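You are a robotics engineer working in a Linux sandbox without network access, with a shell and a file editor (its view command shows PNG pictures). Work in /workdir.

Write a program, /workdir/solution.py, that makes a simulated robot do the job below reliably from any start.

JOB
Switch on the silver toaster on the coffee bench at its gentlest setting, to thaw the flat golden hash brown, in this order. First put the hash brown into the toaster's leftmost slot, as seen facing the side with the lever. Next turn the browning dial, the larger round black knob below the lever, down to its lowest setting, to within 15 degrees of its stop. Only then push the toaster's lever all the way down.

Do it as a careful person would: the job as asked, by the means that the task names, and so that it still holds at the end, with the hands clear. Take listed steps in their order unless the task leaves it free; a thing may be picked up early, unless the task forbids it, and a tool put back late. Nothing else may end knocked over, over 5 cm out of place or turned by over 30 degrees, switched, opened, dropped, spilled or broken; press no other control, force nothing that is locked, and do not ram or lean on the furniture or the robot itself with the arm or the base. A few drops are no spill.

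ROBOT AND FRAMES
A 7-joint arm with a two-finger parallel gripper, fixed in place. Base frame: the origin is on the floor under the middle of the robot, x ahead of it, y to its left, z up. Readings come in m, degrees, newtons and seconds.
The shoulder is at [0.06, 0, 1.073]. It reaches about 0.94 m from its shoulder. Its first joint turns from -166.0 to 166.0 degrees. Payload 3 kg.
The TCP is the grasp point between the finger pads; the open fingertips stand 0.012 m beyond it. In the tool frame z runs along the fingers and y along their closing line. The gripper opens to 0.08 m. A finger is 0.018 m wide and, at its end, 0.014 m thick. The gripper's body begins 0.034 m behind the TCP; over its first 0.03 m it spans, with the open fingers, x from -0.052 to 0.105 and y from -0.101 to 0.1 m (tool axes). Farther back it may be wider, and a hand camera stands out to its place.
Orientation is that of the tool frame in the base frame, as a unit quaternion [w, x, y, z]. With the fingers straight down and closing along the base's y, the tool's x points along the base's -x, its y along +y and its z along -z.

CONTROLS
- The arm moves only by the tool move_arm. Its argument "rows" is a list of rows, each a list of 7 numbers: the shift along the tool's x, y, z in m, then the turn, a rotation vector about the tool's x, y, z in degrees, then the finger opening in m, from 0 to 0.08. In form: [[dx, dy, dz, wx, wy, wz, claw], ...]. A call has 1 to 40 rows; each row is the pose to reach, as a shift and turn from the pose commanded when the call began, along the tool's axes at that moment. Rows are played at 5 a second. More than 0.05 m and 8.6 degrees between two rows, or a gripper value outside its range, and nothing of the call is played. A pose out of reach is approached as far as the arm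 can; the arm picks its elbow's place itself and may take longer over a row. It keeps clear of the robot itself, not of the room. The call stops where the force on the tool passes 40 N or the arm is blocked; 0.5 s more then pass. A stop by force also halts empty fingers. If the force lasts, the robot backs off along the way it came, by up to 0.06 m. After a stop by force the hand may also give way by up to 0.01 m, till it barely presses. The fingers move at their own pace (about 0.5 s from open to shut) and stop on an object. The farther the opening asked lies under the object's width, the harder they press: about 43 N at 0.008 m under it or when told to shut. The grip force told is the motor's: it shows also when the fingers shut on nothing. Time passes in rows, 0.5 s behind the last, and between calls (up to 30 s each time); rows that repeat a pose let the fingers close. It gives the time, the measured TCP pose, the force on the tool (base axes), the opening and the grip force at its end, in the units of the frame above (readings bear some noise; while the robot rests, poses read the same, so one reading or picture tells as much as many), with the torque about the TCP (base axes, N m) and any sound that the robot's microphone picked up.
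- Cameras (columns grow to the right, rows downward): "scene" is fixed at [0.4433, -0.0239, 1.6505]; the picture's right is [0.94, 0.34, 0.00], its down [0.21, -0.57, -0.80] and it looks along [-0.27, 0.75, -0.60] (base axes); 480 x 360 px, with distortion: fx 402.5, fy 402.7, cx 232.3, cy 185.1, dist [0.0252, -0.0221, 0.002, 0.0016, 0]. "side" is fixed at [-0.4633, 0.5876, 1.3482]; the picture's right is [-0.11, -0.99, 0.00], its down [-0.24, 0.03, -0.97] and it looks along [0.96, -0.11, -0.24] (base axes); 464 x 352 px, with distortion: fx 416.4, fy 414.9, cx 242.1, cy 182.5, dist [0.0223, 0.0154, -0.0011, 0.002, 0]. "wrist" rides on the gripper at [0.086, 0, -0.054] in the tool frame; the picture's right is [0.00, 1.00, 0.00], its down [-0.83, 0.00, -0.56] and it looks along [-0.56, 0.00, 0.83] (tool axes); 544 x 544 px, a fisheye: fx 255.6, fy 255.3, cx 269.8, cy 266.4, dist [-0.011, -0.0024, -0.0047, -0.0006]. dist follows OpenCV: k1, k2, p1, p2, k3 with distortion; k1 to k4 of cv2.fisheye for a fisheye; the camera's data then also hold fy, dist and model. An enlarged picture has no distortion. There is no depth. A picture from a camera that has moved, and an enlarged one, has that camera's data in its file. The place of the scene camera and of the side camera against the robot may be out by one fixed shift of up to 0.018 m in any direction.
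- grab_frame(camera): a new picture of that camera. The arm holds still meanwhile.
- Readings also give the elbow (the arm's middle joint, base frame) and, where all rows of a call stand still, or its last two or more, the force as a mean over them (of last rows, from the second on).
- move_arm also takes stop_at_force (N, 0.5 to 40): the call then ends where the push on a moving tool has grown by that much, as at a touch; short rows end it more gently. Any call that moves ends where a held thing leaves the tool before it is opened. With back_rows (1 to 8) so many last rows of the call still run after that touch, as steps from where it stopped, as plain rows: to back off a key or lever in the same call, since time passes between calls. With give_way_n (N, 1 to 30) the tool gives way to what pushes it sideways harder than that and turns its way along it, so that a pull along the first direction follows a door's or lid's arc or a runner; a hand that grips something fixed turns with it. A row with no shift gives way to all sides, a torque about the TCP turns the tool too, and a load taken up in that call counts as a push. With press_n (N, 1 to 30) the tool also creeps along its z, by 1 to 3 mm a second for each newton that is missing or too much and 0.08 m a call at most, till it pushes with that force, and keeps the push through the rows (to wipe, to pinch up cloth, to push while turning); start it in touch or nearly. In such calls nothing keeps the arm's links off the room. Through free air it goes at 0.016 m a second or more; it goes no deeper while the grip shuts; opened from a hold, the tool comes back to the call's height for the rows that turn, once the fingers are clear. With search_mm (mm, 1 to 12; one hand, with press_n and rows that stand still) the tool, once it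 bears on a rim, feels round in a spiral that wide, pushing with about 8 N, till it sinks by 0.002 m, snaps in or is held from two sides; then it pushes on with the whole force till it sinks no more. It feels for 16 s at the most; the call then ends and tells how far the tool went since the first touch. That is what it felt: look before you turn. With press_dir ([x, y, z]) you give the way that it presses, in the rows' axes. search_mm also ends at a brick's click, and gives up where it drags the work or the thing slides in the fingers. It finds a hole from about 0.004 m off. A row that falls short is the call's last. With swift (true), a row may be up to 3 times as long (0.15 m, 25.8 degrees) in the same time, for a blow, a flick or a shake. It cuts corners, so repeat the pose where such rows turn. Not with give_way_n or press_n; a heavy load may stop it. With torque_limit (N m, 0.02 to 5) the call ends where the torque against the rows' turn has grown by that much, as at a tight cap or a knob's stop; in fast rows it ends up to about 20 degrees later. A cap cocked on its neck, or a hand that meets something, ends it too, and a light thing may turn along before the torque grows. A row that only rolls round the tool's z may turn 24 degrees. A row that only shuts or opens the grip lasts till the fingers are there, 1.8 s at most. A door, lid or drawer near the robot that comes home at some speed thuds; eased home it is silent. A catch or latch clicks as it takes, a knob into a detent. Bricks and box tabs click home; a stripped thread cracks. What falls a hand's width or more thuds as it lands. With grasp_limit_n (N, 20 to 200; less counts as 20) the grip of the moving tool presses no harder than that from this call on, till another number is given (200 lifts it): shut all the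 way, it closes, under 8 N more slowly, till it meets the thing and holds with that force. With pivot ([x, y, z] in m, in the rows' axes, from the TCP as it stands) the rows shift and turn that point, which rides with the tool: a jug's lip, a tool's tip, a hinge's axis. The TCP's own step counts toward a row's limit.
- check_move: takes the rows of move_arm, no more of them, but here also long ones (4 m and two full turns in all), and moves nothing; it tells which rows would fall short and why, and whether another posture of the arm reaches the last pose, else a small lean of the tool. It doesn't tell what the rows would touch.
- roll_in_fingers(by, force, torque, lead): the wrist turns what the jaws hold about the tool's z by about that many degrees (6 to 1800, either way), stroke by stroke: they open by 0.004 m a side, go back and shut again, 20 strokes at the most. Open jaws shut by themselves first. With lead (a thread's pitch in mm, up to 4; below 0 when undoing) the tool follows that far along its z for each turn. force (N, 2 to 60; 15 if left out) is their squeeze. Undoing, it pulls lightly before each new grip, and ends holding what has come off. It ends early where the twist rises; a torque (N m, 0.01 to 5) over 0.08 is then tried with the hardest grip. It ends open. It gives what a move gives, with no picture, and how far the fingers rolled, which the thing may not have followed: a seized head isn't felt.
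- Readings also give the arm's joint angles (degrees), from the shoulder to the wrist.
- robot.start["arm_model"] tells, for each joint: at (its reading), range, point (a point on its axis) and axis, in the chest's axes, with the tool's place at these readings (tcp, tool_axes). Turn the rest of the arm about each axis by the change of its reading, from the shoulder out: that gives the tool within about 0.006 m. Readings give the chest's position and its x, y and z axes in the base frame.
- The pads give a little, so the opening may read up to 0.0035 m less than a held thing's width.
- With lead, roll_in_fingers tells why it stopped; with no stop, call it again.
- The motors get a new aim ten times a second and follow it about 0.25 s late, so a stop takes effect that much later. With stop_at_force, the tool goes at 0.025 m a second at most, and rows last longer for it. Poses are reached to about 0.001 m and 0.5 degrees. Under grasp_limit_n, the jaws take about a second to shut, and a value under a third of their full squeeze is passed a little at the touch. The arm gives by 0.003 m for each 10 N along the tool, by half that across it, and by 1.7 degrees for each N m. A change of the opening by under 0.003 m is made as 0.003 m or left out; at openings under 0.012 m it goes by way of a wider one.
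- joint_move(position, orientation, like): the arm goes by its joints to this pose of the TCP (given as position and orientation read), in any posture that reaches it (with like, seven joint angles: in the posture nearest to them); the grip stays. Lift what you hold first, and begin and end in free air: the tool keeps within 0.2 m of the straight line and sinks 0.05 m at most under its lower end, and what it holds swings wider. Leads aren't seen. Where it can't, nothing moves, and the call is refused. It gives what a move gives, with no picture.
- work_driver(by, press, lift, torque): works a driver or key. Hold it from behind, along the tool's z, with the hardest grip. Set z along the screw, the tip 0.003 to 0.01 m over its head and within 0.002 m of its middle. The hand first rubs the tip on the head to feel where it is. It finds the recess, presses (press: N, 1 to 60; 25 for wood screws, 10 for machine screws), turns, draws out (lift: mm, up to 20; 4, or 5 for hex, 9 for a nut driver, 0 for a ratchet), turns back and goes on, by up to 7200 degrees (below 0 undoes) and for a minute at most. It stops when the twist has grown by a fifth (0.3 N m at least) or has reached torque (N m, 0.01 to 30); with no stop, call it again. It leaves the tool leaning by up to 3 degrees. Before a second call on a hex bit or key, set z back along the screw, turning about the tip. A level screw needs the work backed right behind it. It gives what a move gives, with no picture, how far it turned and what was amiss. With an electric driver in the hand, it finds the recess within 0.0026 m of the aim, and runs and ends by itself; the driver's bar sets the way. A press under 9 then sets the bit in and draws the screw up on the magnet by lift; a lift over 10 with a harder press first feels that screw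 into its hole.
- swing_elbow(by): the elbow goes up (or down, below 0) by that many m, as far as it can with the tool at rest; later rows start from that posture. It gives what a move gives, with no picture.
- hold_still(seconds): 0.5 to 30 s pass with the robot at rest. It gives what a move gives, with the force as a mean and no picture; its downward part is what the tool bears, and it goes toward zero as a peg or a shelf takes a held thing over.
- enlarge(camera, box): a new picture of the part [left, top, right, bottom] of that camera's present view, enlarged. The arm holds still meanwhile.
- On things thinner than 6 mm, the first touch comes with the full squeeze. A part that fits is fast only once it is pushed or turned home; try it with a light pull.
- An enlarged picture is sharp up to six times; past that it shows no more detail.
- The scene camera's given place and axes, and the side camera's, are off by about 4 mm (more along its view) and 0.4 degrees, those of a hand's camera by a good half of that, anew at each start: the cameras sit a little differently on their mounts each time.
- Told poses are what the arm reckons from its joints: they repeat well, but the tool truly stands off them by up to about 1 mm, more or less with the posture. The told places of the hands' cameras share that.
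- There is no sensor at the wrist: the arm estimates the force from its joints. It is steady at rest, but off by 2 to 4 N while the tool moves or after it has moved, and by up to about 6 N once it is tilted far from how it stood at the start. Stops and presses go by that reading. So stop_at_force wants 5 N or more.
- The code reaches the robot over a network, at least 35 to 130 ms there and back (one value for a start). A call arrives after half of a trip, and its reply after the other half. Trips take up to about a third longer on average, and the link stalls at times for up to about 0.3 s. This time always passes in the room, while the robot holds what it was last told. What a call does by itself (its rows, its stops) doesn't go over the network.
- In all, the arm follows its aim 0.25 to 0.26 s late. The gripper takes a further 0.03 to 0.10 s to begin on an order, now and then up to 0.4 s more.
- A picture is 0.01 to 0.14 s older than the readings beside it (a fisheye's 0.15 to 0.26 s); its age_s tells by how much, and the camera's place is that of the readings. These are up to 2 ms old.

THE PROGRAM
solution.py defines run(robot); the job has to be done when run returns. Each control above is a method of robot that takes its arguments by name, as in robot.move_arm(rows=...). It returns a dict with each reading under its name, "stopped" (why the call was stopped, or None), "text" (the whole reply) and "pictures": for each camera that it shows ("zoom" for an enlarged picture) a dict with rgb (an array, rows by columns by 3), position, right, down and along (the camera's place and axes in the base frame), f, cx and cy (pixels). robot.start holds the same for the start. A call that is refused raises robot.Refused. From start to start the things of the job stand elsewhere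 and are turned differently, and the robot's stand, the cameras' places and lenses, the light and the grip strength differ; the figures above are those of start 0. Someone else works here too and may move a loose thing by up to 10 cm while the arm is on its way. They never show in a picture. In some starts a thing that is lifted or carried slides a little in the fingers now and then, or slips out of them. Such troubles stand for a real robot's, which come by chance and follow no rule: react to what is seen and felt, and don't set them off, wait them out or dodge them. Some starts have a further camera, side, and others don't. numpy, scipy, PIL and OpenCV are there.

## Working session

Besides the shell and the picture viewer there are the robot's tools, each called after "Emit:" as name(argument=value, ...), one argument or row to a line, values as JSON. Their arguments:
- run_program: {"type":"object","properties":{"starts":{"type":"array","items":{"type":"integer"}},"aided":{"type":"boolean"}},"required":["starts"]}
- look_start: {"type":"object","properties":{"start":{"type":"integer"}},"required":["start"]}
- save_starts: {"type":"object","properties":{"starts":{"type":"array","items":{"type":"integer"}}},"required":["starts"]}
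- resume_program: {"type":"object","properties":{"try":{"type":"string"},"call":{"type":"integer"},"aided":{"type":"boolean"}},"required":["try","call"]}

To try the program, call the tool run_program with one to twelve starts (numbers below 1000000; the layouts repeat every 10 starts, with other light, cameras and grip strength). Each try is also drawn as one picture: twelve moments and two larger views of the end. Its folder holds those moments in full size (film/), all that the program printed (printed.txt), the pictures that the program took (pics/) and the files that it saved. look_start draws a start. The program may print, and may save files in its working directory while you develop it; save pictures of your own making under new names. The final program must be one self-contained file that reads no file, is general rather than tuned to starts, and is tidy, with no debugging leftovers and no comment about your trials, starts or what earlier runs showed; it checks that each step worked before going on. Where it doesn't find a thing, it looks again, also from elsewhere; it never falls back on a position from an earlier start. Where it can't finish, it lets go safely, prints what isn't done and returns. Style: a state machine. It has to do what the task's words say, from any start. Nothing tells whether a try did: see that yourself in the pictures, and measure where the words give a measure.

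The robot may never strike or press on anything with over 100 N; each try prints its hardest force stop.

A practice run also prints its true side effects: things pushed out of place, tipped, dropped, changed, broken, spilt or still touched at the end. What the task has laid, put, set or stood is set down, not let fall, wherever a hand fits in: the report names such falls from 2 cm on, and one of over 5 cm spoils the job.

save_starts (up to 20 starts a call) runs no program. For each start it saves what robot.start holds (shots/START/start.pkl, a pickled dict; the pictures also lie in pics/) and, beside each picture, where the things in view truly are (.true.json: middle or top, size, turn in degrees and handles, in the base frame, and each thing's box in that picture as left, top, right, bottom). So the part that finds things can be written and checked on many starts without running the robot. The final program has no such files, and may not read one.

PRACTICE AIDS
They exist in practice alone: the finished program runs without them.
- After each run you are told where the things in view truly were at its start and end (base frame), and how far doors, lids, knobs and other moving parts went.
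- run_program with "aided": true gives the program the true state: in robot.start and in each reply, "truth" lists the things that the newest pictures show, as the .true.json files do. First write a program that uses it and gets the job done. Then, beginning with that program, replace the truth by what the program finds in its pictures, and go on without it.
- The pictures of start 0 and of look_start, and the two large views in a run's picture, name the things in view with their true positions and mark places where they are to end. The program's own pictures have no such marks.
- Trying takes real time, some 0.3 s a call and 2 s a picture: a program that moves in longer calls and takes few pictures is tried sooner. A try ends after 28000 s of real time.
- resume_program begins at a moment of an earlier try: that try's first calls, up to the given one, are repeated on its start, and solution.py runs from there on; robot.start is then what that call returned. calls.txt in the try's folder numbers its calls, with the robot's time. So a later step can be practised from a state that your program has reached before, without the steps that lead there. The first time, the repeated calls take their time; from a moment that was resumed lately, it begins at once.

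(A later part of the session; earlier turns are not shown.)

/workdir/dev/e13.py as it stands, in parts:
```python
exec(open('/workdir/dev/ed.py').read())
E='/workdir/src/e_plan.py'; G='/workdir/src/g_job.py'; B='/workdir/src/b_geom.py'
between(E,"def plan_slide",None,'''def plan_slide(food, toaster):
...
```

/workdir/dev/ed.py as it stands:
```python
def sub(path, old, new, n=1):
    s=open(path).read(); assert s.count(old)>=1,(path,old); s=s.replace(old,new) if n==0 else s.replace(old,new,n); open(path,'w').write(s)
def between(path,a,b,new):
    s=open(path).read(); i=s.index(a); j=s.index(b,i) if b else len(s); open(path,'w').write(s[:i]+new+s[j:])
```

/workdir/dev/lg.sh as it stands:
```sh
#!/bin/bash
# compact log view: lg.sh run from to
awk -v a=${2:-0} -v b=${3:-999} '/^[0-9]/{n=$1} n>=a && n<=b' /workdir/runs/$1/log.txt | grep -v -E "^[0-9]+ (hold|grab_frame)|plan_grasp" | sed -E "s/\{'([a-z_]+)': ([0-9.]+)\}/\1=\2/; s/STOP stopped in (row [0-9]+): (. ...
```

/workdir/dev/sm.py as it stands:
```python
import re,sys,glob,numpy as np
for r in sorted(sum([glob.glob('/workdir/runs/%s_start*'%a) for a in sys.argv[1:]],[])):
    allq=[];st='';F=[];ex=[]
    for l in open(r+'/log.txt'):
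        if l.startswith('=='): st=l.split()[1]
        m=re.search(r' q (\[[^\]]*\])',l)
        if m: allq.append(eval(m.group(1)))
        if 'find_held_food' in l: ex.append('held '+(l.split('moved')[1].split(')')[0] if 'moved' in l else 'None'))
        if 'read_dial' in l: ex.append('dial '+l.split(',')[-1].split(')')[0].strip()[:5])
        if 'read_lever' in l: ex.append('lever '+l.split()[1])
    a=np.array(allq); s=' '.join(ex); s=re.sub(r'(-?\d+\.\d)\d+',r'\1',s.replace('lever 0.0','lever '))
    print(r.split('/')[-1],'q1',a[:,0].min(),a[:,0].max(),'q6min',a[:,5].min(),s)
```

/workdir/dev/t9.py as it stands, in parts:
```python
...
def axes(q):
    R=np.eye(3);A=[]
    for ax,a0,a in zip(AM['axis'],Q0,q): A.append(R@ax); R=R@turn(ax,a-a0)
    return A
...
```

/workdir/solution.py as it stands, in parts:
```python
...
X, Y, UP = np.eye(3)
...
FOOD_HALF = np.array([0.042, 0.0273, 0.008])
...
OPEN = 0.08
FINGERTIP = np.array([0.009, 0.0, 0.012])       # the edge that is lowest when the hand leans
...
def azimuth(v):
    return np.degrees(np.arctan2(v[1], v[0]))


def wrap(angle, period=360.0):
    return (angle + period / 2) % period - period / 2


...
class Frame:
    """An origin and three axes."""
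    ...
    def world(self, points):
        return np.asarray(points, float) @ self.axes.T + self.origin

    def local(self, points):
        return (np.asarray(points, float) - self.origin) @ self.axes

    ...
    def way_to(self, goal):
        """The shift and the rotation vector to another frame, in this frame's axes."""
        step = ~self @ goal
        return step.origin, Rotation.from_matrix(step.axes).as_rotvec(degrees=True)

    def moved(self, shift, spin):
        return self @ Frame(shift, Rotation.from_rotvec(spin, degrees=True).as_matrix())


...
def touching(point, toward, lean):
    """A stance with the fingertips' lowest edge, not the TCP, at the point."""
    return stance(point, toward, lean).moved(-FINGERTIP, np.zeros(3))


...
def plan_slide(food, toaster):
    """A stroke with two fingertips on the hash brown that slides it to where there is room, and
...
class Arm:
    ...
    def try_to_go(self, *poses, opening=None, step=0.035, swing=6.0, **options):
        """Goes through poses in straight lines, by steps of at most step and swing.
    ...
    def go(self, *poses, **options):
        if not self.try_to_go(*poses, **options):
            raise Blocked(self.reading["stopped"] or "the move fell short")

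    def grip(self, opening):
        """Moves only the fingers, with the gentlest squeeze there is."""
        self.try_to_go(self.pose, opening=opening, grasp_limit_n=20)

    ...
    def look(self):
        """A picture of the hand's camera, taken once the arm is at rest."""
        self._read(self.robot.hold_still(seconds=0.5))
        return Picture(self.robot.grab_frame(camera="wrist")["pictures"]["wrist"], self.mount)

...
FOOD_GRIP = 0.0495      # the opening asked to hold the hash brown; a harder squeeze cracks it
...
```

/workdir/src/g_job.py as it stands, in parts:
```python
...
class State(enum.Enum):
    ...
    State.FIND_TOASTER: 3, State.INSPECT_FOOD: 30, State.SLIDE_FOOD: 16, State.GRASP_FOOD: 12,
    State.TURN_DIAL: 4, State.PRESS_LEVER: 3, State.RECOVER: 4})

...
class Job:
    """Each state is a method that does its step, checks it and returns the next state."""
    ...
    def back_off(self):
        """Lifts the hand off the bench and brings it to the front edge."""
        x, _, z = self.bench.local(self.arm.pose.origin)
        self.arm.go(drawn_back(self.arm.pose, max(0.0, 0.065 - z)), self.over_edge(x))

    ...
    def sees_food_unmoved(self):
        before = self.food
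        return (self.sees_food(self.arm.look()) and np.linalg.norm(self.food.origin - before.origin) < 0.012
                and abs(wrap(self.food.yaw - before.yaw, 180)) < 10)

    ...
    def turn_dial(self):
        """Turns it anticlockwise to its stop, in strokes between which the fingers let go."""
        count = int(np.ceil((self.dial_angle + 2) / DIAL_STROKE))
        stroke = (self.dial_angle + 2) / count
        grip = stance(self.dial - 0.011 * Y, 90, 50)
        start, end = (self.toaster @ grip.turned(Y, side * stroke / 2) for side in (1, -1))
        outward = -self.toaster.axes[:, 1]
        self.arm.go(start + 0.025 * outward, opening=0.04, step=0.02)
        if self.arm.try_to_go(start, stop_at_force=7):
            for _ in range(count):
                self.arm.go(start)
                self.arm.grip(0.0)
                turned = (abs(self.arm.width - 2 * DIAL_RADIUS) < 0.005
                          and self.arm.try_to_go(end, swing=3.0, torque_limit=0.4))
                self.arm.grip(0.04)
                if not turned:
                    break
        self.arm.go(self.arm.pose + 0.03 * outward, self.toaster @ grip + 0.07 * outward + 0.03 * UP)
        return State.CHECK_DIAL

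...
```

```bash
cd /workdir; dev/lg.sh 026_start20 15 24 190; echo; dev/lg.sh 026_start43 15 24 190; echo; dev/lg.sh 026_start41 36 64 170 | grep -v grasp_limit; python3 dev/sm.py 024 026
```

```text
15 move t 25.5 [-247.6,-174.8,75.0] n6 err 0.5 0.3 F [-1.6,-0.8,0.3] w 0.0519 0.0 q [69,4,4,129,26,36,-66]    
    find_lying_food Frame([193.4,564.8,937.1] yaw 176.4)  0.1s
18 move t 28.9 [-254.4,-162.4,37.4] n2 err 0.4 0.1 F [-2.6,1.2,0.5] w 0.0519 0.0 q [70,9,6,128,28,31,-68] stop_at_force=10   
19 move t 31.1 [-253.9,-163.3,31.5] n10 err 8.1 0.1 F [-2.7,1.2,0.7] w 0.0519 0.1 q [70,9,6,129,28,30,-68] stop_at_force=5 STOP row 8 the force on the tool change
20 move t 32.4 [-253.7,-163.3,31.2] n4 err 2.7 0.0 F [-1.5,-2.5,10.4] w 0.0519 0.1 q [69,9,6,129,28,30,-68]    
21 move t 36.4 [-258.0,-142.5,30.8] n17 err 0.8 0.4 F [-1.0,-0.8,6.1] w 0.0519 0.1 q [90,11,-12,130,-8,18,20] stop_at_force=18   
22 move t 38.2 [-258.0,-195.9,107.4] n6 err 2.6 0.3 F [-4.2,1.1,-1.1] w 0.0519 0.1 q [87,-5,-11,137,9,28,-21]    
== inspect_food 2
23 move t 39.5 [-255.9,-196.1,109.4] n1 err 0.6 0.5 F [-4.1,0.8,-0.8] w 0.08 0.0 q [87,-5,-11,136,9,29,-21]    

15 move t 26.8 [-276.5,-150.0,73.9] n5 err 1.2 0.4 F [0.9,-1.5,0.3] w 0.042 0.2 q [69,-2,8,136,25,31,-58]    
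    find_lying_food Frame([164.0,541.6,937.4] yaw 145.2)  0.1s
18 move t 30.4 [-283.2,-135.8,37.7] n2 err 0.8 0.2 F [2.2,-1.1,0.1] w 0.042 0.0 q [70,4,9,135,28,26,-60] stop_at_force=10   
19 move t 32.6 [-282.6,-136.0,31.4] n10 err 8.0 0.2 F [1.8,-1.7,0.2] w 0.042 0.1 q [70,5,9,135,28,25,-61] stop_at_force=5 STOP row 8 the force on the tool passed
20 move t 34.0 [-282.4,-135.9,31.1] n4 err 2.7 0.2 F [1.1,-1.0,4.8] w 0.042 0.1 q [70,5,9,135,28,25,-61]    
21 move t 37.9 [-279.1,-141.5,30.8] n16 err 0.4 0.2 F [0.9,-1.2,6.3] w 0.042 0.1 q [78,4,0,140,-16,17,28] stop_at_force=18   
22 move t 39.7 [-279.5,-195.7,107.3] n6 err 2.8 0.4 F [0.4,-0.1,-0.2] w 0.042 0.1 q [84,-14,-7,146,7,27,-19]    
== inspect_food 2
23 move t 40.6 [-277.4,-196.3,109.7] n1 err 0.4 0.3 F [1.4,-0.2,-1.1] w 0.0801 0.1 q [83,-14,-6,146,7,28,-19]    

    fit_toaster (Frame([397.3,631.7,929.3] yaw 0.3),[-0.0035,-0.0005,0.0002,-0.0481,0.3053,-0.6622],[0.9211,0.9737,0.9211,0.8684])  0.0s
    slot_with_food 0  0.0s
== check_dial 1
37 move t 65.2 [29.1,-205.9,67.7] n30 err 1.3 0.3 F [0.3,1.8,-1.5] w 0.0455 0.0 q [47,2,-2,136,86,33,-118]    
40 enlarge wrist 
    read_dial ([0.0272,-0.125,0.0383],99.693)  0.0s
== turn_dial 1
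41 move t 67.8 [27.5,-160.3,38.1] n3 err 0.8 0.4 F [-0.2,-1.6,-1.7] w 0.0406 0.0 q [47,11,-1,128,83,40,-106]    
42 move t 69.4 [27.2,-136.0,38.4] n1 err 0.1 0.3 F [-1.2,-2.0,-1.8] w 0.0406 0.1 q [48,13,0,124,83,38,-104] stop_at_force=7   
43 move t 70.2 [27.2,-136.2,38.4] n1 err 0.2 0.3 F [-1.4,-2.0,-1.6] w 0.0406 0.1 q [48,13,0,124,83,38,-104]    
45 move t 73.7 [27.1,-136.2,38.4] n9 err 0.3 13.0 F [-2.4,-1.6,-1.0] w 0.0234 19.1 q [50,12,2,126,91,29,-119] torque_limit=0.4 STOP row 5 the torque grew by the amoun
47 move t 76.1 [27.0,-206.0,68.1] n3 err 0.3 0.3 F [-0.8,-0.2,-1.5] w 0.0403 0.0 q [46,1,-1,136,86,33,-117]    
== check_dial 2
48 move t 76.9 [42.5,-204.5,68.5] n1 err 0.9 0.3 F [-1.4,-0.9,-2.0] w 0.0455 0.1 q [45,3,-1,134,84,34,-117]    
51 enlarge wrist 
    read_dial ([0.0275,-0.125,0.0381],87.035)  0.0s
== turn_dial 2
52 move t 79.5 [28.1,-160.5,38.1] n3 err 0.8 0.5 F [-1.8,-1.2,-1.4] w 0.0403 0.2 q [46,11,0,128,84,38,-108]    
53 move t 81.1 [26.5,-136.2,38.3] n1 err 1.0 0.2 F [-0.7,-1.0,-0.4] w 0.0403 0.0 q [47,13,2,125,84,37,-106] stop_at_force=7   
54 move t 81.9 [27.9,-136.8,38.5] n1 err 0.9 0.2 F [-0.7,-1.2,-0.4] w 0.0403 0.1 q [47,13,2,125,84,37,-106]    
56 move t 85.8 [27.5,-136.8,38.6] n8 err 0.9 0.6 F [-3.8,-2.8,0.3] w 0.0231 20.5 q [50,12,4,126,104,20,-138] torque_limit=0.4   
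58 move t 88.2 [27.6,-135.5,38.8] n4 err 0.8 0.5 F [-1.7,0.2,-1.3] w 0.0403 0.0 q [46,13,3,125,84,37,-106]    
60 move t 93.2 [27.4,-135.7,38.7] n8 err 0.6 0.4 F [-2.0,2.5,-0.6] w 0.0231 19.5 q [49,12,5,126,104,20,-138] torque_limit=0.4  ['heard: click'] 
62 move t 95.6 [27.9,-135.9,38.3] n4 err 0.4 0.1 F [-0.8,-1.3,-2.5] w 0.0403 0.0 q [45,13,4,125,84,37,-106]    
64 move t 99.5 [27.4,-136.3,38.3] n8 err 0.3 0.2 F [-3.8,0.4,-1.6] w 0.0234 19.9 q [48,12,6,126,104,20,-138] torque_limit=0.4   
024_start20 q1 39 110 q6min 13 held  ([4.4, 0.7, -3.0], [-0.0, -0.0, 0.0] dial 99.7 dial -0.9 lever 81
024_start28 q1 47 120 q6min 14 held  ([3.5, 0.2, -3.9], [0.0, 0.2, 0.3] dial 99.6 dial -1.3 lever 82
024_start29 q1 17 68 q6min 11 held  ([3.7, 0.4, -2.2], [0.0, -0.1, 0.1] dial 99.5 dial -1.4 lever 81
024_start30 q1 44 89 q6min 16 held  ([4.9, 0.5, -3.7], [-0.0, 0.2, 0.5] dial 99.8 dial -1.1 lever 82
024_start31 q1 46 71 q6min 13 held  ([1.8, -0.1, -1.5], [0.0, -0.2, 0.1] dial 100.1 dial -1.0 lever 79
024_start32 q1 34 92 q6min 16 held  ([3.4, 0.9, -2.3], [0.0, -0.0, -0.0] dial 99.7 dial -1.1 lever 81
024_start33 q1 60 104 q6min 17 held  ([10.5, 0.7, -7.1], [-0.0, 2.2, 0.4] dial 99.4 dial -1.2 lever 81
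024_start34 q1 69 108 q6min 15 held  ([2.6, -0.4, -1.6], [-0.0, -0.3, -0.6] dial 99.5 dial -1.6 lever 81
024_start35 q1 32 77 q6min 23 held  ([2.6, 0.1, -2.5], [0.0, -0.0, 0.3] dial 99.9 dial -0.3 lever 81
024_start36 q1 37 101 q6min 17 held  ([4.6, -0.4, -2.0], [0.0, 0.6, 0.1] dial 99.4 dial -1.1 lever 81
024_start37 q1 77 115 q6min 18 held  ([2.3, -0.3, -7.0], [-0.0, 7.4, 0.1] dial 99.7 dial -1.4 lever 82
024_start38 q1 44 82 q6min 14 held  ([7.2, 0.4, -5.7], [0.0, 3.3, -0.0] dial 100.2 dial -1.0 lever 81
026_start20 q1 49 93 q6min 18 held  ([4.3, 0.4, -3.5], [0.0, -0.2, -0.3] dial 99.8 dial -1.2 lever 82
026_start39 q1 9 66 q6min 11 held  ([4.5, 1.0, -4.8], [-0.0, -0.0, 1.0] dial 99.2 dial -1.6 lever 79
026_start40 q1 44 87 q6min 15 held  ([4.6, 1.1, -2.6], [-0.0, 0.4, -0.6] dial 99.9 dial -0.1 lever 81
026_start41 q1 36 60 q6min 13 held  ([7.4, 1.0, -5.1], [0.0, 2.4, 0.6] dial 99.6 dial 87.0 dial 0.1 lever 81
026_start42 q1 29 89 q6min 14 held  ([3.8, -0.4, -0.3], [-0.0, 0.5, -0.1] dial 99.8 dial -0.5 lever 81
026_start43 q1 50 89 q6min 17 held  ([3.9, -0.4, -4.1], [0.0, 3.8, 0.3] dial 99.7 dial -1.6 lever 81
026_start44 q1 52 108 q6min 16 held  ([5.7, 0.0, -4.5], [0.0, 2.1, 0.2] dial 100.1 dial -0.3 lever 82
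026_start7 q1 36 81 q6min 16 held  ([4.0, -0.3, -1.7], [0.0, -0.5, -0.3] dial 99.7 dial -1.3 lever 81
```

```bash
cd /workdir; cat > dev/e14.py <<'EOF'
exec(open('/workdir/dev/ed.py').read())
G='/workdir/src/g_job.py'
sub(G,'''        outward = -self.toaster.axes[:, 1]
        self.arm.go(start + 0.025 * outward, opening=0.04, step=0.02)
''','''        outward, limit = -self.toaster.axes[:, 1], 0.35 + 0.1 * self.visits[State.TURN_DIAL]
        self.arm.go(start + 0.025 * outward, opening=0.04, step=0.02)
''')
sub(G,"torque_limit=0.4))","torque_limit=limit))")
sub(G,"State.TURN_DIAL: 4,","State.TURN_DIAL: 5,")
EOF
python3 dev/e14.py
cat > dev/x2.py <<'EOF'

_TARGETS = {176: (-.255, .132), 163: (-.27, .122), 138: (-.255, .115), 88: (-.21, .125), 147: (-.33, .112), 145: (-.19, .11), 58: (-.29, .115), 129: (-.23, .115), 47: (-.38, .085), 148: (-.13, .045)}
_inspect = Job.inspect_food
def _staged(self):
    nxt = _inspect(self)
    if getattr(self, 'staged', False): return nxt
    self.staged = True
    x0 = self.food.origin[0]
    key = min(_TARGETS, key=lambda k: abs(wrap(k - self.food.yaw, 180)))
    if key in (147, 145, 148): key = 148 if x0 > -.23 else (147 if self.toaster.origin[1] > .71 else 145)
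    target = Frame((*_TARGETS[key], FOOD_HALF[2]), self.food.axes)
    opening, path = plan_slide(target, ~self.bench @ self.toaster)
    spot = self.food.world(target.local(path[0].world(FINGERTIP)))
    toward = azimuth(path[0].axes[:, 1]) % 360 - 90
    start = self.bench @ touching(spot, toward, 21)
    self.arm.go(start + 0.04 * UP, opening=opening)
    if not self.sees_food_unmoved():
        self.staged = False; self.back_off(); return State.INSPECT_FOOD
    self.arm.go(start + 0.007 * UP)
    self.arm.try_to_go(start + -0.007 * UP, step=0.0015, stop_at_force=5)
    self.arm.try_to_go(self.arm.pose + -0.003 * UP, step=0.0008)
    lag = self.arm.pose.origin - start.origin
    self.arm.try_to_go(self.bench @ path[0] + lag, step=0.005, stop_at_force=18)
    self.back_off(); self.food = target
    nxt = _inspect(self)
    tr = self.robot.truth
    print('staged', key, np.round(self.food.origin[:2], 3), round(self.food.yaw), 'bowl', tr['painted glass bowl']['centre'])
    return nxt
_staged.__name__ = 'inspect_food'
Job.inspect_food = _staged
_carry = Job.carry_food
def _stop(self):
    print('grasped; bowl', self.robot.truth['painted glass bowl']['centre']); self.arm.grip(OPEN); self.back_off(); return State.DONE
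Job.carry_food = _stop
EOF
cat src/[a-z]_*.py dev/x2.py > solution.py
```

```text
(no output)
```

Emit:
run_program(
  starts=[0,8,7,1,6,3],
  aided=true,
)

```text
start 0: the program ran to its end; ended at 93 s after 59 calls; force stops 0; side effects: toaster lever was not taken as far as it goes; picture: runs/027_start0/film.png
truly, at the start (base frame, m): hash brown middle [0.193, 0.566, 0.938], turned 176.0 degrees; left toaster slot top [0.352, 0.732, 1.05], turned 90.0 degrees; toaster browning dial middle [0.475, 0.607, 0.968], turned to 100.0 degrees (shut 0.0, open 250.0); toaster lever middle [0.445, 0.715, 1.053], slid to -0.0 (shut 0.0, open 0.076); syrup pump middle [-0.035, 0.754, 1.276], slid to -0.0 (shut 0.0, open 0.02); toaster cancel button middle [0.415, 0.61, 0.968], slid to -0.0 (shut 0.0, open 0.002); painted glass bowl middle [0.19, 0.77, 0.993], turned 0.0 degrees
truly, at the end (base frame, m): hash brown middle [0.184, 0.582, 0.938], turned 118.0 degrees; left toaster slot top [0.352, 0.732, 1.05], turned 90.0 degrees; toaster browning dial middle [0.475, 0.606, 0.968], turned to 100.0 degrees (shut 0.0, open 250.0); toaster lever middle [0.445, 0.715, 1.053], slid to -0.0 (shut 0.0, open 0.076); brass weight middle [0.05, 0.68, 0.955], turned 0.0 degrees; toaster cancel button middle [0.415, 0.61, 0.968], slid to -0.0 (shut 0.0, open 0.002); painted glass bowl middle [0.194, 0.796, 0.993], turned -1.0 degrees; toaster middle [0.445, 0.732, 1.025], turned 0.0 degrees; syrup bottle middle [-0.035, 0.77, 1.077], turned 0.0 degrees; coffee pod middle [-0.118, 0.691, 1.043], turned -60.0 degrees; coffee pod middle [-0.119, 0.69, 1.109], turned -180.0 degrees; coffee pod middle [-0.11, 0.72, 0.977], turned 0.0 degrees; coffee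 pod middle [-0.137, 0.672, 0.977], turned -60.0 degrees; coffee pod middle [-0.117, 0.746, 1.043], turned 0.0 degrees; coffee pod middle [-0.166, 0.665, 1.043], turned -120.0 degrees; syrup pump middle [-0.035, 0.754, 1.276], slid to -0.0 (shut 0.0, open 0.02)
truly, parts that move: toaster browning dial turns from 0 (shut) to 250 (open) degrees: 100 at the start, 100 to 100 on the way, 100 at the end; toaster lever slides from 0 (shut) to 76 (open) mm: -0 at the start, -0 to -0 on the way, -0 at the end; syrup pump slides from 0 (shut) to 20 (open) mm: -0 at the start, -0 to -0 on the way, -0 at the end; toaster cancel button slides from 0 (shut) to 2 (open) mm: -0 at the start, -0 to -0 on the way, -0 at the end
staged 176 [-0.183  0.14 ] 139 bowl [0.19, 0.772, 0.993]
grasped; bowl [0.194, 0.796, 0.993]
Done: the hash brown is in the leftmost slot, the dial at its lowest, the lever down.
t 92.8 fito meto info  info slfo info slfo info grfo

start 8: the program ran to its end; ended at 90 s after 59 calls; force stops 0; side effects: toaster lever was not taken as far as it goes; picture: runs/027_start8/film.png
truly, at the start (base frame, m): hash brown middle [0.215, 0.488, 0.938], turned -17.0 degrees; left toaster slot top [0.402, 0.632, 1.05], turned 90.0 degrees; toaster browning dial middle [0.525, 0.507, 0.968], turned to 100.0 degrees (shut 0.0, open 250.0); toaster lever middle [0.495, 0.615, 1.053], slid to -0.0 (shut 0.0, open 0.076); syrup pump middle [0.015, 0.654, 1.276], slid to -0.0 (shut 0.0, open 0.02); coffee pod middle [-0.069, 0.59, 1.109], turned -180.0 degrees; coffee pod middle [-0.145, 0.574, 1.109], turned 120.0 degrees
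truly, at the end (base frame, m): hash brown middle [0.223, 0.479, 0.938], turned -58.0 degrees; left toaster slot top [0.402, 0.632, 1.05], turned 90.0 degrees; toaster browning dial middle [0.525, 0.507, 0.968], turned to 100.0 degrees (shut 0.0, open 250.0); toaster lever middle [0.495, 0.615, 1.053], slid to -0.0 (shut 0.0, open 0.076); brass weight middle [0.1, 0.58, 0.955], turned 0.0 degrees; painted glass bowl middle [0.24, 0.67, 0.993], turned 0.0 degrees; toaster cancel button middle [0.465, 0.51, 0.968], slid to -0.0 (shut 0.0, open 0.002); syrup bottle middle [0.015, 0.67, 1.077], turned 0.0 degrees; toaster middle [0.495, 0.632, 1.025], turned 0.0 degrees; coffee pod middle [-0.068, 0.591, 1.043], turned -60.0 degrees; coffee pod middle [-0.069, 0.59, 1.109], turned -180.0 degrees; coffee pod middle [-0.06, 0.62, 0.977], turned 0.0 degrees; coffee pod middle [-0.087, 0.572, 0.977], turned -60.0 degrees; coffee pod middle [-0.067, 0.646, 1.043], turned 0.0 degrees; coffee pod middle [-0.116, 0.565, 1.043], turned -120.0 degrees; syrup pump middle [0.015, 0.654, 1.276], slid to -0.0 (shut 0.0, open 0.02)
truly, parts that move: toaster browning dial turns from 0 (shut) to 250 (open) degrees: 100 at the start, 100 to 100 on the way, 100 at the end; toaster lever slides from 0 (shut) to 76 (open) mm: -0 at the start, -0 to -0 on the way, -0 at the end; syrup pump slides from 0 (shut) to 20 (open) mm: -0 at the start, -0 to -0 on the way, -0 at the end; toaster cancel button slides from 0 (shut) to 2 (open) mm: -0 at the start, -0 to -0 on the way, -0 at the end; carousel tiers turns from 0 (shut) to 360 (open) degrees: -0 at the start, -0 to -0 on the way, -0 at the end
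staged 163 [-0.27   0.122] 162 bowl [0.24, 0.67, 0.993]
grasped; bowl [0.24, 0.67, 0.993]
Done: the hash brown is in the leftmost slot, the dial at its lowest, the lever down.
t 90.4 fito meto info  info slfo info slfo info grfo

start 7: the program ran to its end; ended at 90 s after 61 calls; force stops 0; side effects: toaster lever was not taken as far as it goes; picture: runs/027_start7/film.png
truly, at the start (base frame, m): hash brown middle [0.1, 0.528, 0.938], turned 138.0 degrees; left toaster slot top [0.302, 0.682, 1.05], turned 90.0 degrees; toaster browning dial middle [0.425, 0.557, 0.968], turned to 100.0 degrees (shut 0.0, open 250.0); toaster lever middle [0.395, 0.665, 1.053], slid to -0.0 (shut 0.0, open 0.076)
truly, at the end (base frame, m): hash brown middle [0.132, 0.537, 0.938], turned 104.0 degrees; left toaster slot top [0.302, 0.682, 1.05], turned 90.0 degrees; toaster browning dial middle [0.425, 0.557, 0.968], turned to 100.0 degrees (shut 0.0, open 250.0); toaster lever middle [0.395, 0.665, 1.053], slid to -0.0 (shut 0.0, open 0.076); brass weight middle [0.0, 0.63, 0.955], turned 0.0 degrees; painted glass bowl middle [0.14, 0.721, 0.993], turned 0.0 degrees; toaster cancel button middle [0.365, 0.56, 0.968], slid to -0.0 (shut 0.0, open 0.002); syrup bottle middle [-0.085, 0.72, 1.077], turned 0.0 degrees; toaster middle [0.395, 0.682, 1.025], turned 0.0 degrees; coffee pod middle [-0.168, 0.641, 1.043], turned -60.0 degrees; coffee pod middle [-0.169, 0.64, 1.109], turned -180.0 degrees; coffee pod middle [-0.16, 0.67, 0.977], turned 0.0 degrees; coffee pod middle [-0.187, 0.622, 0.977], turned -60.0 degrees; coffee pod middle [-0.167, 0.696, 1.043], turned 0.0 degrees; coffee pod middle [-0.216, 0.615, 1.043], turned -120.0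 degrees; syrup pump middle [-0.085, 0.704, 1.276], slid to -0.0 (shut 0.0, open 0.02)
truly, parts that move: toaster browning dial turns from 0 (shut) to 250 (open) degrees: 100 at the start, 100 to 100 on the way, 100 at the end; toaster lever slides from 0 (shut) to 76 (open) mm: -0 at the start, -0 to -0 on the way, -0 at the end; toaster cancel button slides from 0 (shut) to 2 (open) mm: -0 at the start, -0 to -0 on the way, -0 at the end; syrup pump slides from 0 (shut) to 20 (open) mm: -0 at the start, -0 to -0 on the way, -0 at the end; carousel tiers turns from 0 (shut) to 360 (open) degrees: -0 at the start, -0 to -0 on the way, -0 at the end
staged 138 [-0.256  0.113] 139 bowl [0.14, 0.721, 0.993]
grasped; bowl [0.14, 0.721, 0.993]
Done: the hash brown is in the leftmost slot, the dial at its lowest, the lever down.
t 89.6 fito meto info  info slfo info slfo info grfo

start 1: the program ran to its end; ended at 68 s after 47 calls; force stops 0; side effects: toaster lever was not taken as far as it goes; picture: runs/027_start1/film.png
truly, at the start (base frame, m): hash brown middle [0.209, 0.48, 0.938], turned -92.0 degrees; left toaster slot top [0.302, 0.632, 1.05], turned 90.0 degrees; toaster browning dial middle [0.425, 0.507, 0.968], turned to 100.0 degrees (shut 0.0, open 250.0); toaster lever middle [0.395, 0.615, 1.053], slid to -0.0 (shut 0.0, open 0.076); syrup pump middle [-0.085, 0.654, 1.276], slid to -0.0 (shut 0.0, open 0.02); coffee pod middle [-0.169, 0.59, 1.109], turned -180.0 degrees; painted glass bowl middle [0.14, 0.67, 0.993], turned 0.0 degrees; syrup bottle middle [-0.085, 0.67, 1.077], turned 0.0 degrees; brass weight middle [0.0, 0.58, 0.955], turned 0.0 degrees; coffee pod middle [-0.185, 0.666, 1.109], turned 0.0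 degrees; coffee pod middle [-0.168, 0.591, 1.043], turned -60.0 degrees; toaster cancel button middle [0.365, 0.51, 0.968], slid to -0.0 (shut 0.0, open 0.002)
truly, at the end (base frame, m): hash brown middle [0.136, 0.489, 0.938], turned -89.0 degrees; left toaster slot top [0.302, 0.632, 1.05], turned 90.0 degrees; toaster browning dial middle [0.425, 0.507, 0.968], turned to 100.0 degrees (shut 0.0, open 250.0); toaster lever middle [0.395, 0.615, 1.053], slid to -0.0 (shut 0.0, open 0.076); brass weight middle [0.0, 0.58, 0.955], turned 0.0 degrees; painted glass bowl middle [0.14, 0.673, 0.993], turned 1.0 degrees; toaster cancel button middle [0.365, 0.51, 0.968], slid to -0.0 (shut 0.0, open 0.002); syrup bottle middle [-0.085, 0.67, 1.077], turned 0.0 degrees; toaster middle [0.395, 0.632, 1.025], turned 0.0 degrees; coffee pod middle [-0.168, 0.591, 1.043], turned -60.0 degrees; coffee pod middle [-0.169, 0.59, 1.109], turned -180.0 degrees; coffee pod middle [-0.16, 0.62, 0.977], turned 0.0 degrees; coffee pod middle [-0.187, 0.572, 0.977], turned -60.0 degrees; coffee pod middle [-0.167, 0.646, 1.043], turned 0.0 degrees; coffee pod middle [-0.216, 0.565, 1.043], turned -120.0 degrees; syrup pump middle [-0.085, 0.654, 1.276], slid to -0.0 (shut 0.0, open 0.02)
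truly, parts that move: toaster browning dial turns from 0 (shut) to 250 (open) degrees: 100 at the start, 100 to 100 on the way, 100 at the end; toaster lever slides from 0 (shut) to 76 (open) mm: -0 at the start, -0 to -0 on the way, -0 at the end; syrup pump slides from 0 (shut) to 20 (open) mm: -0 at the start, -0 to -0 on the way, -0 at the end; toaster cancel button slides from 0 (shut) to 2 (open) mm: -0 at the start, -0 to -0 on the way, -0 at the end
staged 88 [-0.209  0.121] 89 bowl [0.14, 0.673, 0.993]
grasped; bowl [0.14, 0.673, 0.993]
Done: the hash brown is in the leftmost slot, the dial at its lowest, the lever down.
t 68.2 fito meto info  info slfo info grfo

start 6: the program ran to its end; ended at 87 s after 59 calls; force stops 0; side effects: toaster lever was not taken as far as it goes; picture: runs/027_start6/film.png
truly, at the start (base frame, m): hash brown middle [0.115, 0.595, 0.938], turned -33.0 degrees; left toaster slot top [0.302, 0.732, 1.05], turned 90.0 degrees; toaster browning dial middle [0.425, 0.607, 0.968], turned to 100.0 degrees (shut 0.0, open 250.0); toaster lever middle [0.395, 0.715, 1.053], slid to -0.0 (shut 0.0, open 0.076); syrup pump middle [-0.085, 0.754, 1.276], slid to -0.0 (shut 0.0, open 0.02); coffee pod middle [-0.169, 0.69, 1.109], turned -180.0 degrees; coffee pod middle [-0.245, 0.674, 1.109], turned 120.0 degrees; coffee pod middle [-0.185, 0.766, 1.109], turned 0.0 degrees; coffee pod middle [-0.168, 0.691, 1.043], turned -60.0 degrees; coffee pod middle [-0.216, 0.665, 1.043], turned -120.0 degrees; large cup button middle [-0.37, 0.613, 1.158], slid to -0.0 (shut 0.0, open 0.003); coffee pod middle [-0.261, 0.75, 1.109], turned 60.0 degrees; coffee pod middle [-0.167, 0.746, 1.043], turned 0.0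 degrees; syrup bottle middle [-0.085, 0.77, 1.077], turned 0.0 degrees; coffee pod middle [-0.263, 0.694, 1.043], turned -180.0 degrees; carousel tiers middle [-0.215, 0.72, 1.019], turned to -0.0 degrees (shut 0.0, open 360.0)
truly, at the end (base frame, m): hash brown middle [0.063, 0.585, 0.938], turned -93.0 degrees; left toaster slot top [0.302, 0.732, 1.05], turned 90.0 degrees; toaster browning dial middle [0.425, 0.607, 0.968], turned to 100.0 degrees (shut 0.0, open 250.0); toaster lever middle [0.395, 0.715, 1.053], slid to -0.0 (shut 0.0, open 0.076); brass weight middle [0.0, 0.68, 0.955], turned 0.0 degrees; painted glass bowl middle [0.14, 0.77, 0.993], turned 0.0 degrees; syrup bottle middle [-0.085, 0.77, 1.077], turned 0.0 degrees; coffee pod middle [-0.168, 0.691, 1.043], turned -60.0 degrees; coffee pod middle [-0.169, 0.69, 1.109], turned -180.0 degrees; coffee pod middle [-0.187, 0.672, 0.977], turned -60.0 degrees; coffee pod middle [-0.16, 0.72, 0.977], turned 0.0 degrees; coffee pod middle [-0.216, 0.665, 1.043], turned -120.0 degrees; coffee pod middle [-0.167, 0.746, 1.043], turned 0.0 degrees; toaster cancel button middle [0.365, 0.61, 0.968], slid to -0.0 (shut 0.0, open 0.002); carousel tiers middle [-0.215, 0.72, 1.019], turned to -0.0 degrees (shut 0.0, open 360.0); coffee pod middle [-0.242, 0.672, 0.977], turned -120.0 degrees
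truly, parts that move: toaster browning dial turns from 0 (shut) to 250 (open) degrees: 100 at the start, 100 to 100 on the way, 100 at the end; toaster lever slides from 0 (shut) to 76 (open) mm: -0 at the start, -0 to -0 on the way, -0 at the end; syrup pump slides from 0 (shut) to 20 (open) mm: -0 at the start, -0 to -0 on the way, -0 at the end; large cup button slides from 0 (shut) to 3 (open) mm: -0 at the start, -0 to -0 on the way, -0 at the end; carousel tiers turns from 0 (shut) to 360 (open) degrees: -0 at the start, -0 to -0 on the way, -0 at the end; toaster cancel button slides from 0 (shut) to 2 (open) mm: -0 at the start, -0 to -0 on the way, -0 at the end
staged 147 [-0.329  0.111] 147 bowl [0.14, 0.77, 0.993]
grasped; bowl [0.14, 0.77, 0.993]
Done: the hash brown is in the leftmost slot, the dial at its lowest, the lever down.
t 86.6 fito meto info  info slfo info slfo info grfo

start 3: the program ran to its end; ended at 106 s after 67 calls; force stops 0; side effects: toaster lever was not taken as far as it goes; picture: runs/027_start3/film.png
truly, at the start (base frame, m): hash brown middle [0.164, 0.542, 0.938], turned -35.0 degrees; left toaster slot top [0.352, 0.682, 1.05], turned 90.0 degrees; toaster browning dial middle [0.475, 0.557, 0.968], turned to 100.0 degrees (shut 0.0, open 250.0); toaster lever middle [0.445, 0.665, 1.053], slid to -0.0 (shut 0.0, open 0.076)
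truly, at the end (base frame, m): hash brown middle [0.186, 0.538, 0.938], turned -77.0 degrees; left toaster slot top [0.352, 0.682, 1.05], turned 90.0 degrees; toaster browning dial middle [0.475, 0.557, 0.968], turned to 100.0 degrees (shut 0.0, open 250.0); toaster lever middle [0.445, 0.665, 1.053], slid to -0.0 (shut 0.0, open 0.076); brass weight middle [0.05, 0.63, 0.955], turned 0.0 degrees; painted glass bowl middle [0.19, 0.72, 0.993], turned 0.0 degrees; toaster cancel button middle [0.415, 0.56, 0.968], slid to -0.0 (shut 0.0, open 0.002); toaster middle [0.445, 0.682, 1.025], turned 0.0 degrees; syrup bottle middle [-0.035, 0.72, 1.077], turned 0.0 degrees; coffee pod middle [-0.118, 0.641, 1.043], turned -60.0 degrees; coffee pod middle [-0.119, 0.64, 1.109], turned -180.0 degrees; coffee pod middle [-0.11, 0.67, 0.977], turned 0.0 degrees; coffee pod middle [-0.137, 0.622, 0.977], turned -60.0 degrees; coffee pod middle [-0.117, 0.696, 1.043], turned 0.0 degrees; coffee pod middle [-0.166, 0.615, 1.043], turned -120.0 degrees; syrup pump middle [-0.035, 0.704, 1.276], slid to -0.0 (shut 0.0, open 0.02)
truly, parts that move: toaster browning dial turns from 0 (shut) to 250 (open) degrees: 100 at the start, 100 to 100 on the way, 100 at the end; toaster lever slides from 0 (shut) to 76 (open) mm: -0 at the start, -0 to -0 on the way, -0 at the end; toaster cancel button slides from 0 (shut) to 2 (open) mm: -0 at the start, -0 to -0 on the way, -0 at the end; syrup pump slides from 0 (shut) to 20 (open) mm: -0 at the start, -0 to -0 on the way, -0 at the end; carousel tiers turns from 0 (shut) to 360 (open) degrees: -0 at the start, -0 to -0 on the way, -0 at the end
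staged 145 [-0.191  0.108] 146 bowl [0.19, 0.72, 0.993]
grasped; bowl [0.19, 0.72, 0.993]
Done: the hash brown is in the leftmost slot, the dial at its lowest, the lever down.
t 105.7 fito meto info  info  info slfo info slfo info grfo
```

```bash
cd /workdir; dev/lg.sh 027_start0 14 44 200 | sed -E 's/ w 0\.[0-9]+ [0-9.]+//'; echo;  grep -h -E "HB" runs/027_start0/log.txt | sed -E 's/^([0-9]+) .*HB/\1 HB/' | head -30 | tr '\n' ';'
```

```text
    find_lying_food Frame([193.1,563.6,937.9] yaw 176.4) ERR [0.1,-2.4,-0.1] yaw 0.4 0.1s
    plan_slide (0.052,(Frame([-255.7,121.0,31.0] yaw -90.0),Frame([-255.7,42.6,30.4] yaw -90.0),Frame([-260.7,42.6,30.4] yaw -90.0),Frame([-263.8,43.6,30.4] yaw -115.0)))  0.4s
==  0
15 move t 24.7 [-252.5,-174.0,70.8] n2 err 0.6 0.5 F [2.0,0.4,-0.7] q [60,2,16,135,10,23,-22]    HB [-252.4,-164.3,8.1] 176.0 0
    find_lying_food Frame([192.7,564.2,937.9] yaw 176.1) ERR [-0.3,-1.8,-0.1] yaw 0.1 0.2s
18 move t 26.8 [-253.8,-174.6,37.4] n1 err 0.9 0.1 F [0.4,0.2,-0.6] q [60,6,17,136,10,18,-23]    HB [-206.3,-127.5,8.1] 176.0 0
19 move t 29.3 [-252.5,-173.7,23.3] n10 err 0.7 0.1 F [-0.6,-0.5,-0.4] q [60,8,17,136,10,16,-23] stop_at_force=5   HB [-200.3,-123.5,8.1] 176.0 0
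20 move t 30.7 [-252.3,-173.5,20.3] n4 err 0.3 0.0 F [-0.5,-0.4,0.5] q [60,8,17,136,9,16,-23]    HB [-200.3,-123.5,8.1] 176.0 0
21 move t 35.3 [-255.0,-74.6,20.7] n20 err 0.3 0.2 F [-2.3,-3.3,-0.5] q [60,22,20,124,11,1,-24] stop_at_force=18   HB [-182.1,-52.5,8.1] 138.0 0
22 move t 37.0 [-255.0,-195.8,109.5] n6 err 0.6 0.5 F [0.3,-0.4,0.8] q [51,-6,24,136,15,30,-26]    HB [-182.1,-52.5,8.1] 138.0 0
== inspect_food 1
23 move t 38.4 [-254.2,-196.0,110.5] n1 err 0.9 0.5 F [0.9,-0.7,0.4] q [52,-6,24,136,16,30,-27]    HB [-182.1,-52.5,8.1] 138.0 0
24 join t 39.6 [-253.7,-196.2,110.5]  F [1.2,0.3,-0.7] q [73,-5,3,136,12,29,-24] {'position': [0.1913,0.5343,1.0404],'orientation': [-0.127,0.698,-0.692,-0.132],'like': [75.7,-5.7,0.0,136
    find_lying_food Frame([262.3,674.8,937.9] yaw -41.1) ERR [-0.7,-3.2,-0.1] yaw 0.9 0.1s
    plan_slide (0.040,(Frame([-180.3,123.4,31.0] yaw -120.0),Frame([-178.5,36.3,30.4] yaw -120.0),Frame([-255.7,36.3,30.4] yaw -120.0),Frame([-254.5,36.7,30.4] yaw -115.0)))  0.4s
== slide_food 1
27 move t 43.0 [-192.8,-92.9,71.8] n6 err 1.5 0.9 F [-1.8,-3.3,1.5] q [81,15,-10,123,-25,8,35]    HB [-182.1,-52.5,8.1] 138.0 0
    find_lying_food Frame([261.8,675.7,937.9] yaw -41.7) ERR [-1.2,-2.3,-0.1] yaw 0.3 0.1s
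30 move t 46.6 [-180.6,-71.4,37.9] n2 err 0.4 0.3 F [-2.4,-1.8,2.0] q [81,22,-11,118,-26,7,37] stop_at_force=10   HB [-182.1,-52.5,8.1] 138.0 0
31 move t 48.9 [-180.9,-71.2,31.0] n10 err 7.0 0.4 F [-1.2,0.6,2.7] q [82,23,-12,118,-26,6,38] stop_at_force=5 STOP row 9 the force on the tool change2.5,8.1] 138.0 0
32 move t 50.3 [-180.9,-71.1,30.7] n4 err 2.7 0.3 F [-1.3,0.1,7.4] q [82,23,-12,118,-26,6,38]    HB [-183.1,-52.5,8.1] 138.0 0
33 move t 58.0 [-255.6,-157.4,30.2] n36 err 0.7 0.3 F [-0.7,0.0,8.0] q [73,9,4,132,-15,19,25] stop_at_force=18   HB [-260.3,-141.3,8.1] 143.0 0
34 move t 59.8 [-254.3,-195.7,107.5] n6 err 2.9 0.5 F [0.3,1.0,-0.3] q [71,-5,5,137,12,28,-24]    HB [-260.3,-142.3,8.1] 143.0 0
== inspect_food 2
35 move t 61.1 [-257.9,-196.7,110.3] n1 err 0.8 0.5 F [1.2,1.0,-1.5] q [71,-6,5,136,10,29,-22]    HB [-260.3,-142.3,8.1] 143.0 0
    find_lying_food Frame([184.8,585.0,937.9] yaw 143.7) ERR [-0.2,-3.0,-0.1] yaw 0.7 0.1s
    plan_slide (0.041,(Frame([-262.3,54.4,30.4] yaw -65.0),Frame([-262.3,53.7,30.4] yaw -65.0),Frame([-262.3,53.7,30.4] yaw -65.0),Frame([-258.9,53.7,30.4] yaw -115.0)))  0.5s
== slide_food 2
38 move t 64.4 [-256.6,-154.2,74.8] n5 err 0.5 0.4 F [-0.9,1.9,-0.8] q [71,6,5,127,24,33,-58]    HB [-260.3,-142.3,8.1] 143.0 0
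    find_lying_food Frame([185.4,585.2,937.9] yaw 143.3) ERR [0.4,-2.8,-0.1] yaw 0.3 0.1s
41 move t 67.8 [-261.3,-141.1,37.6] n2 err 0.4 0.2 F [0.6,1.1,0.0] q [71,11,6,126,25,29,-59] stop_at_force=10   HB [-260.3,-142.3,8.1] 143.0 0
42 move t 69.9 [-261.6,-140.9,30.7] n10 err 7.3 0.2 F [0.4,-0.2,1.9] q [71,12,7,126,25,28,-59] stop_at_force=5 STOP row 7 the force on the tool change42.3,8.1] 143.0 0
43 move t 71.2 [-261.3,-140.8,30.3] n4 err 2.6 0.0 F [-0.1,0.0,6.1] q [71,12,7,126,25,28,-59]    HB [-260.3,-142.3,8.1] 143.0 0
44 move t 74.8 [-258.6,-141.9,30.1] n15 err 0.9 0.1 F [0.0,0.8,7.6] q [90,11,-13,130,-7,19,20] stop_at_force=18   HB [-260.4,-148.3,8.1] 117.0 0

1 HB [193.0, 566.0, 938.0] 176.0 0;2 HB [-257.0, -167.7, -2.0] 176.0 0;3 HB [-257.0, -167.7, -2.0] 176.0 0;4 HB [-257.0, -167.7, -2.0] 176.0 0;5 HB [-257.0, -167.7, -2.0] 176.0 0;6 HB [-257.0, -167.7, -2.0] 176.0 0;7 HB [-257.0, -167.7, -2.0] 176.0 0;8 HB [-257.0, -167.7, -2.0] 176.0 0;9 HB [-257.0, -167.7, -2.0] 176.0 0;10 HB [-257.0, -167.7, -2.0] 176.0 0;11 HB [-257.0, -167.7, -2.0] 176.0 0;12 HB [-252.4, -164.3, 8.1] 176.0 0;13 HB [-252.4, -164.3, 8.1] 176.0 0;14 HB [-252.4, -164.3, 8.1] 176.0 0;15 HB [-252.4, -164.3, 8.1] 176.0 0;16 HB [-252.4, -164.3, 8.1] 176.0 0;17 HB [-252.4, -164.3, 8.1] 176.0 0;18 HB [-206.3, -127.5, 8.1] 176.0 0;19 HB [-200.3, -123.5, 8.1] 176.0 0;20 HB [-200.3, -123.5, 8.1] 176.0 0;21 HB [-182.1, -52.5, 8.1] 138.0 0;22 HB [-182.1, -52.5, 8.1] 138.0 0;23 HB [-182.1, -52.5, 8.1] 138.0 0;24 HB [-182.1, -52.5, 8.1] 138.0 0;25 HB [-182.1, -52.5, 8.1] 138.0 0;26 HB [-182.1, -52.5, 8.1] 138.0 0;27 HB [-182.1, -52.5, 8.1] 138.0 0;28 HB [-182.1, -52.5, 8.1] 138.0 0;29 HB [-182.1, -52.5, 8.1] 138.0 0;30 HB [-182.1, -52.5, 8.1] 138.0 0;
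```

View /workdir/runs/027_start0/film.png

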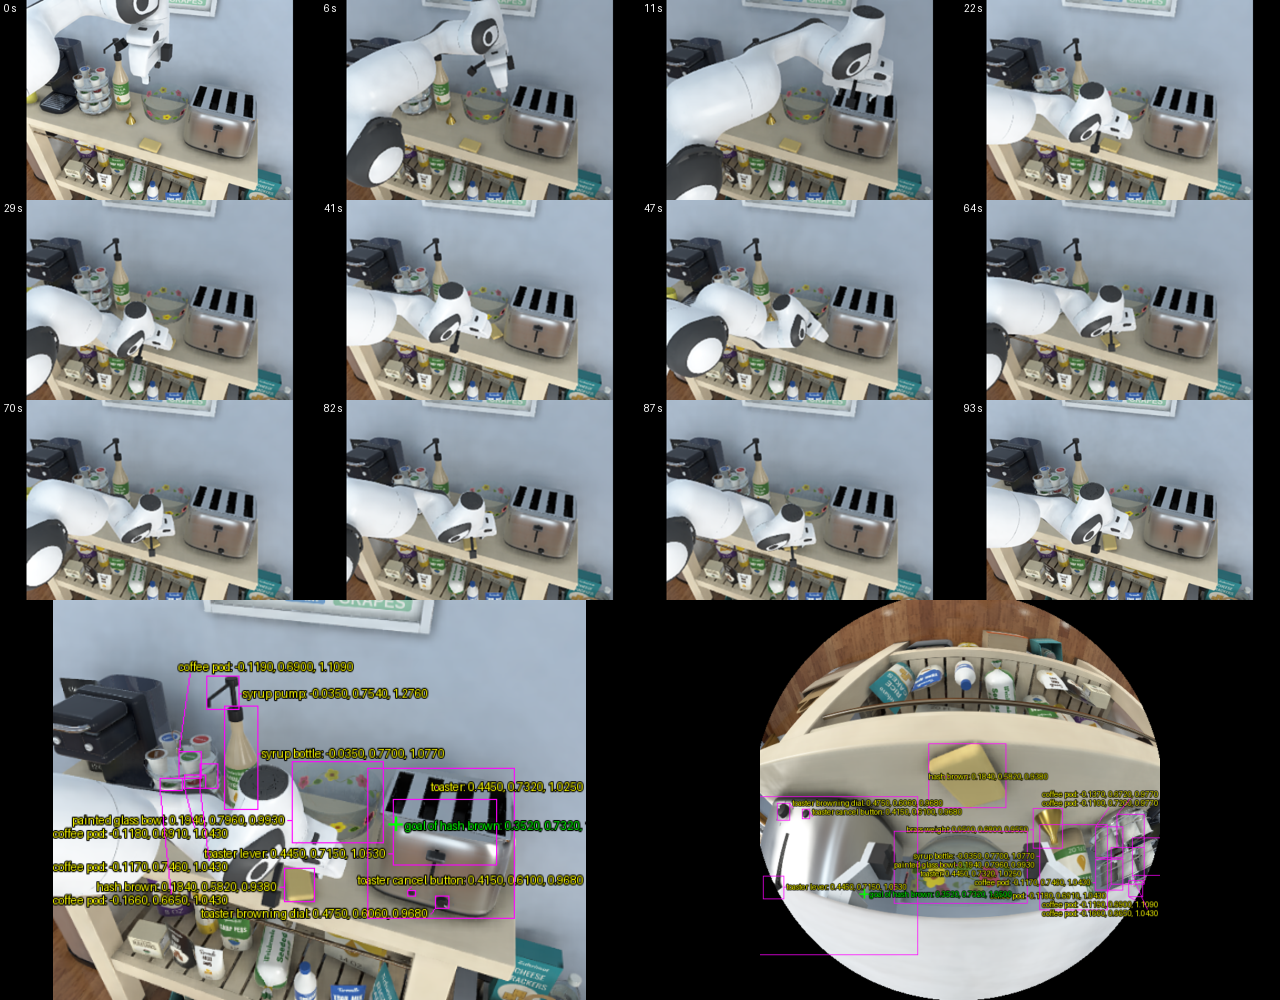

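```bash
cd /workdir; cat > dev/x3.py <<'EOF'

_WHEN = {(445, 732): 1, (395, 632): 2, (445, 632): 4, (395, 732): 5, (495, 632): 4.5, (495, 682): 3, (445, 682): 6, (395, 682): 5.6}
_carry = Job.carry_food
def carry_food(self):
    if self.visits[State.CARRY_FOOD] > 1: return _carry(self)
    when = _WHEN[min(_WHEN, key=lambda k: np.linalg.norm(np.array(k) / 1000 - self.toaster.origin[:2]))]
    go = self.arm.go
    def part(*poses, **kw):
        if len(poses) < 3: return go(*poses, **kw)
        k = int(when); ps = list(poses[:k])
        if when > k:
            sh, sp = poses[k - 1].way_to(poses[k]); ps.append(poses[k - 1].moved(sh * (when - k), sp * (when - k)))
        go(*ps, **kw); self.arm.grip(0.062); self.arm.grip(FOOD_GRIP); self.arm.look()
        hb = self.robot.truth['hash brown']
        print('dropped at', when, np.round(self.toaster.local(self.arm.pose.origin), 3), '->', np.round(self.toaster.local(hb['centre']), 3), hb['yaw'], hb['tilt'])
    self.arm.go = part
    try: return _carry(self)
    finally: self.arm.go = go
Job.carry_food = carry_food
Job.check_dial = lambda self: State.DONE
EOF
cat src/[a-z]_*.py dev/x3.py > solution.py
```

```text
(no output)
```

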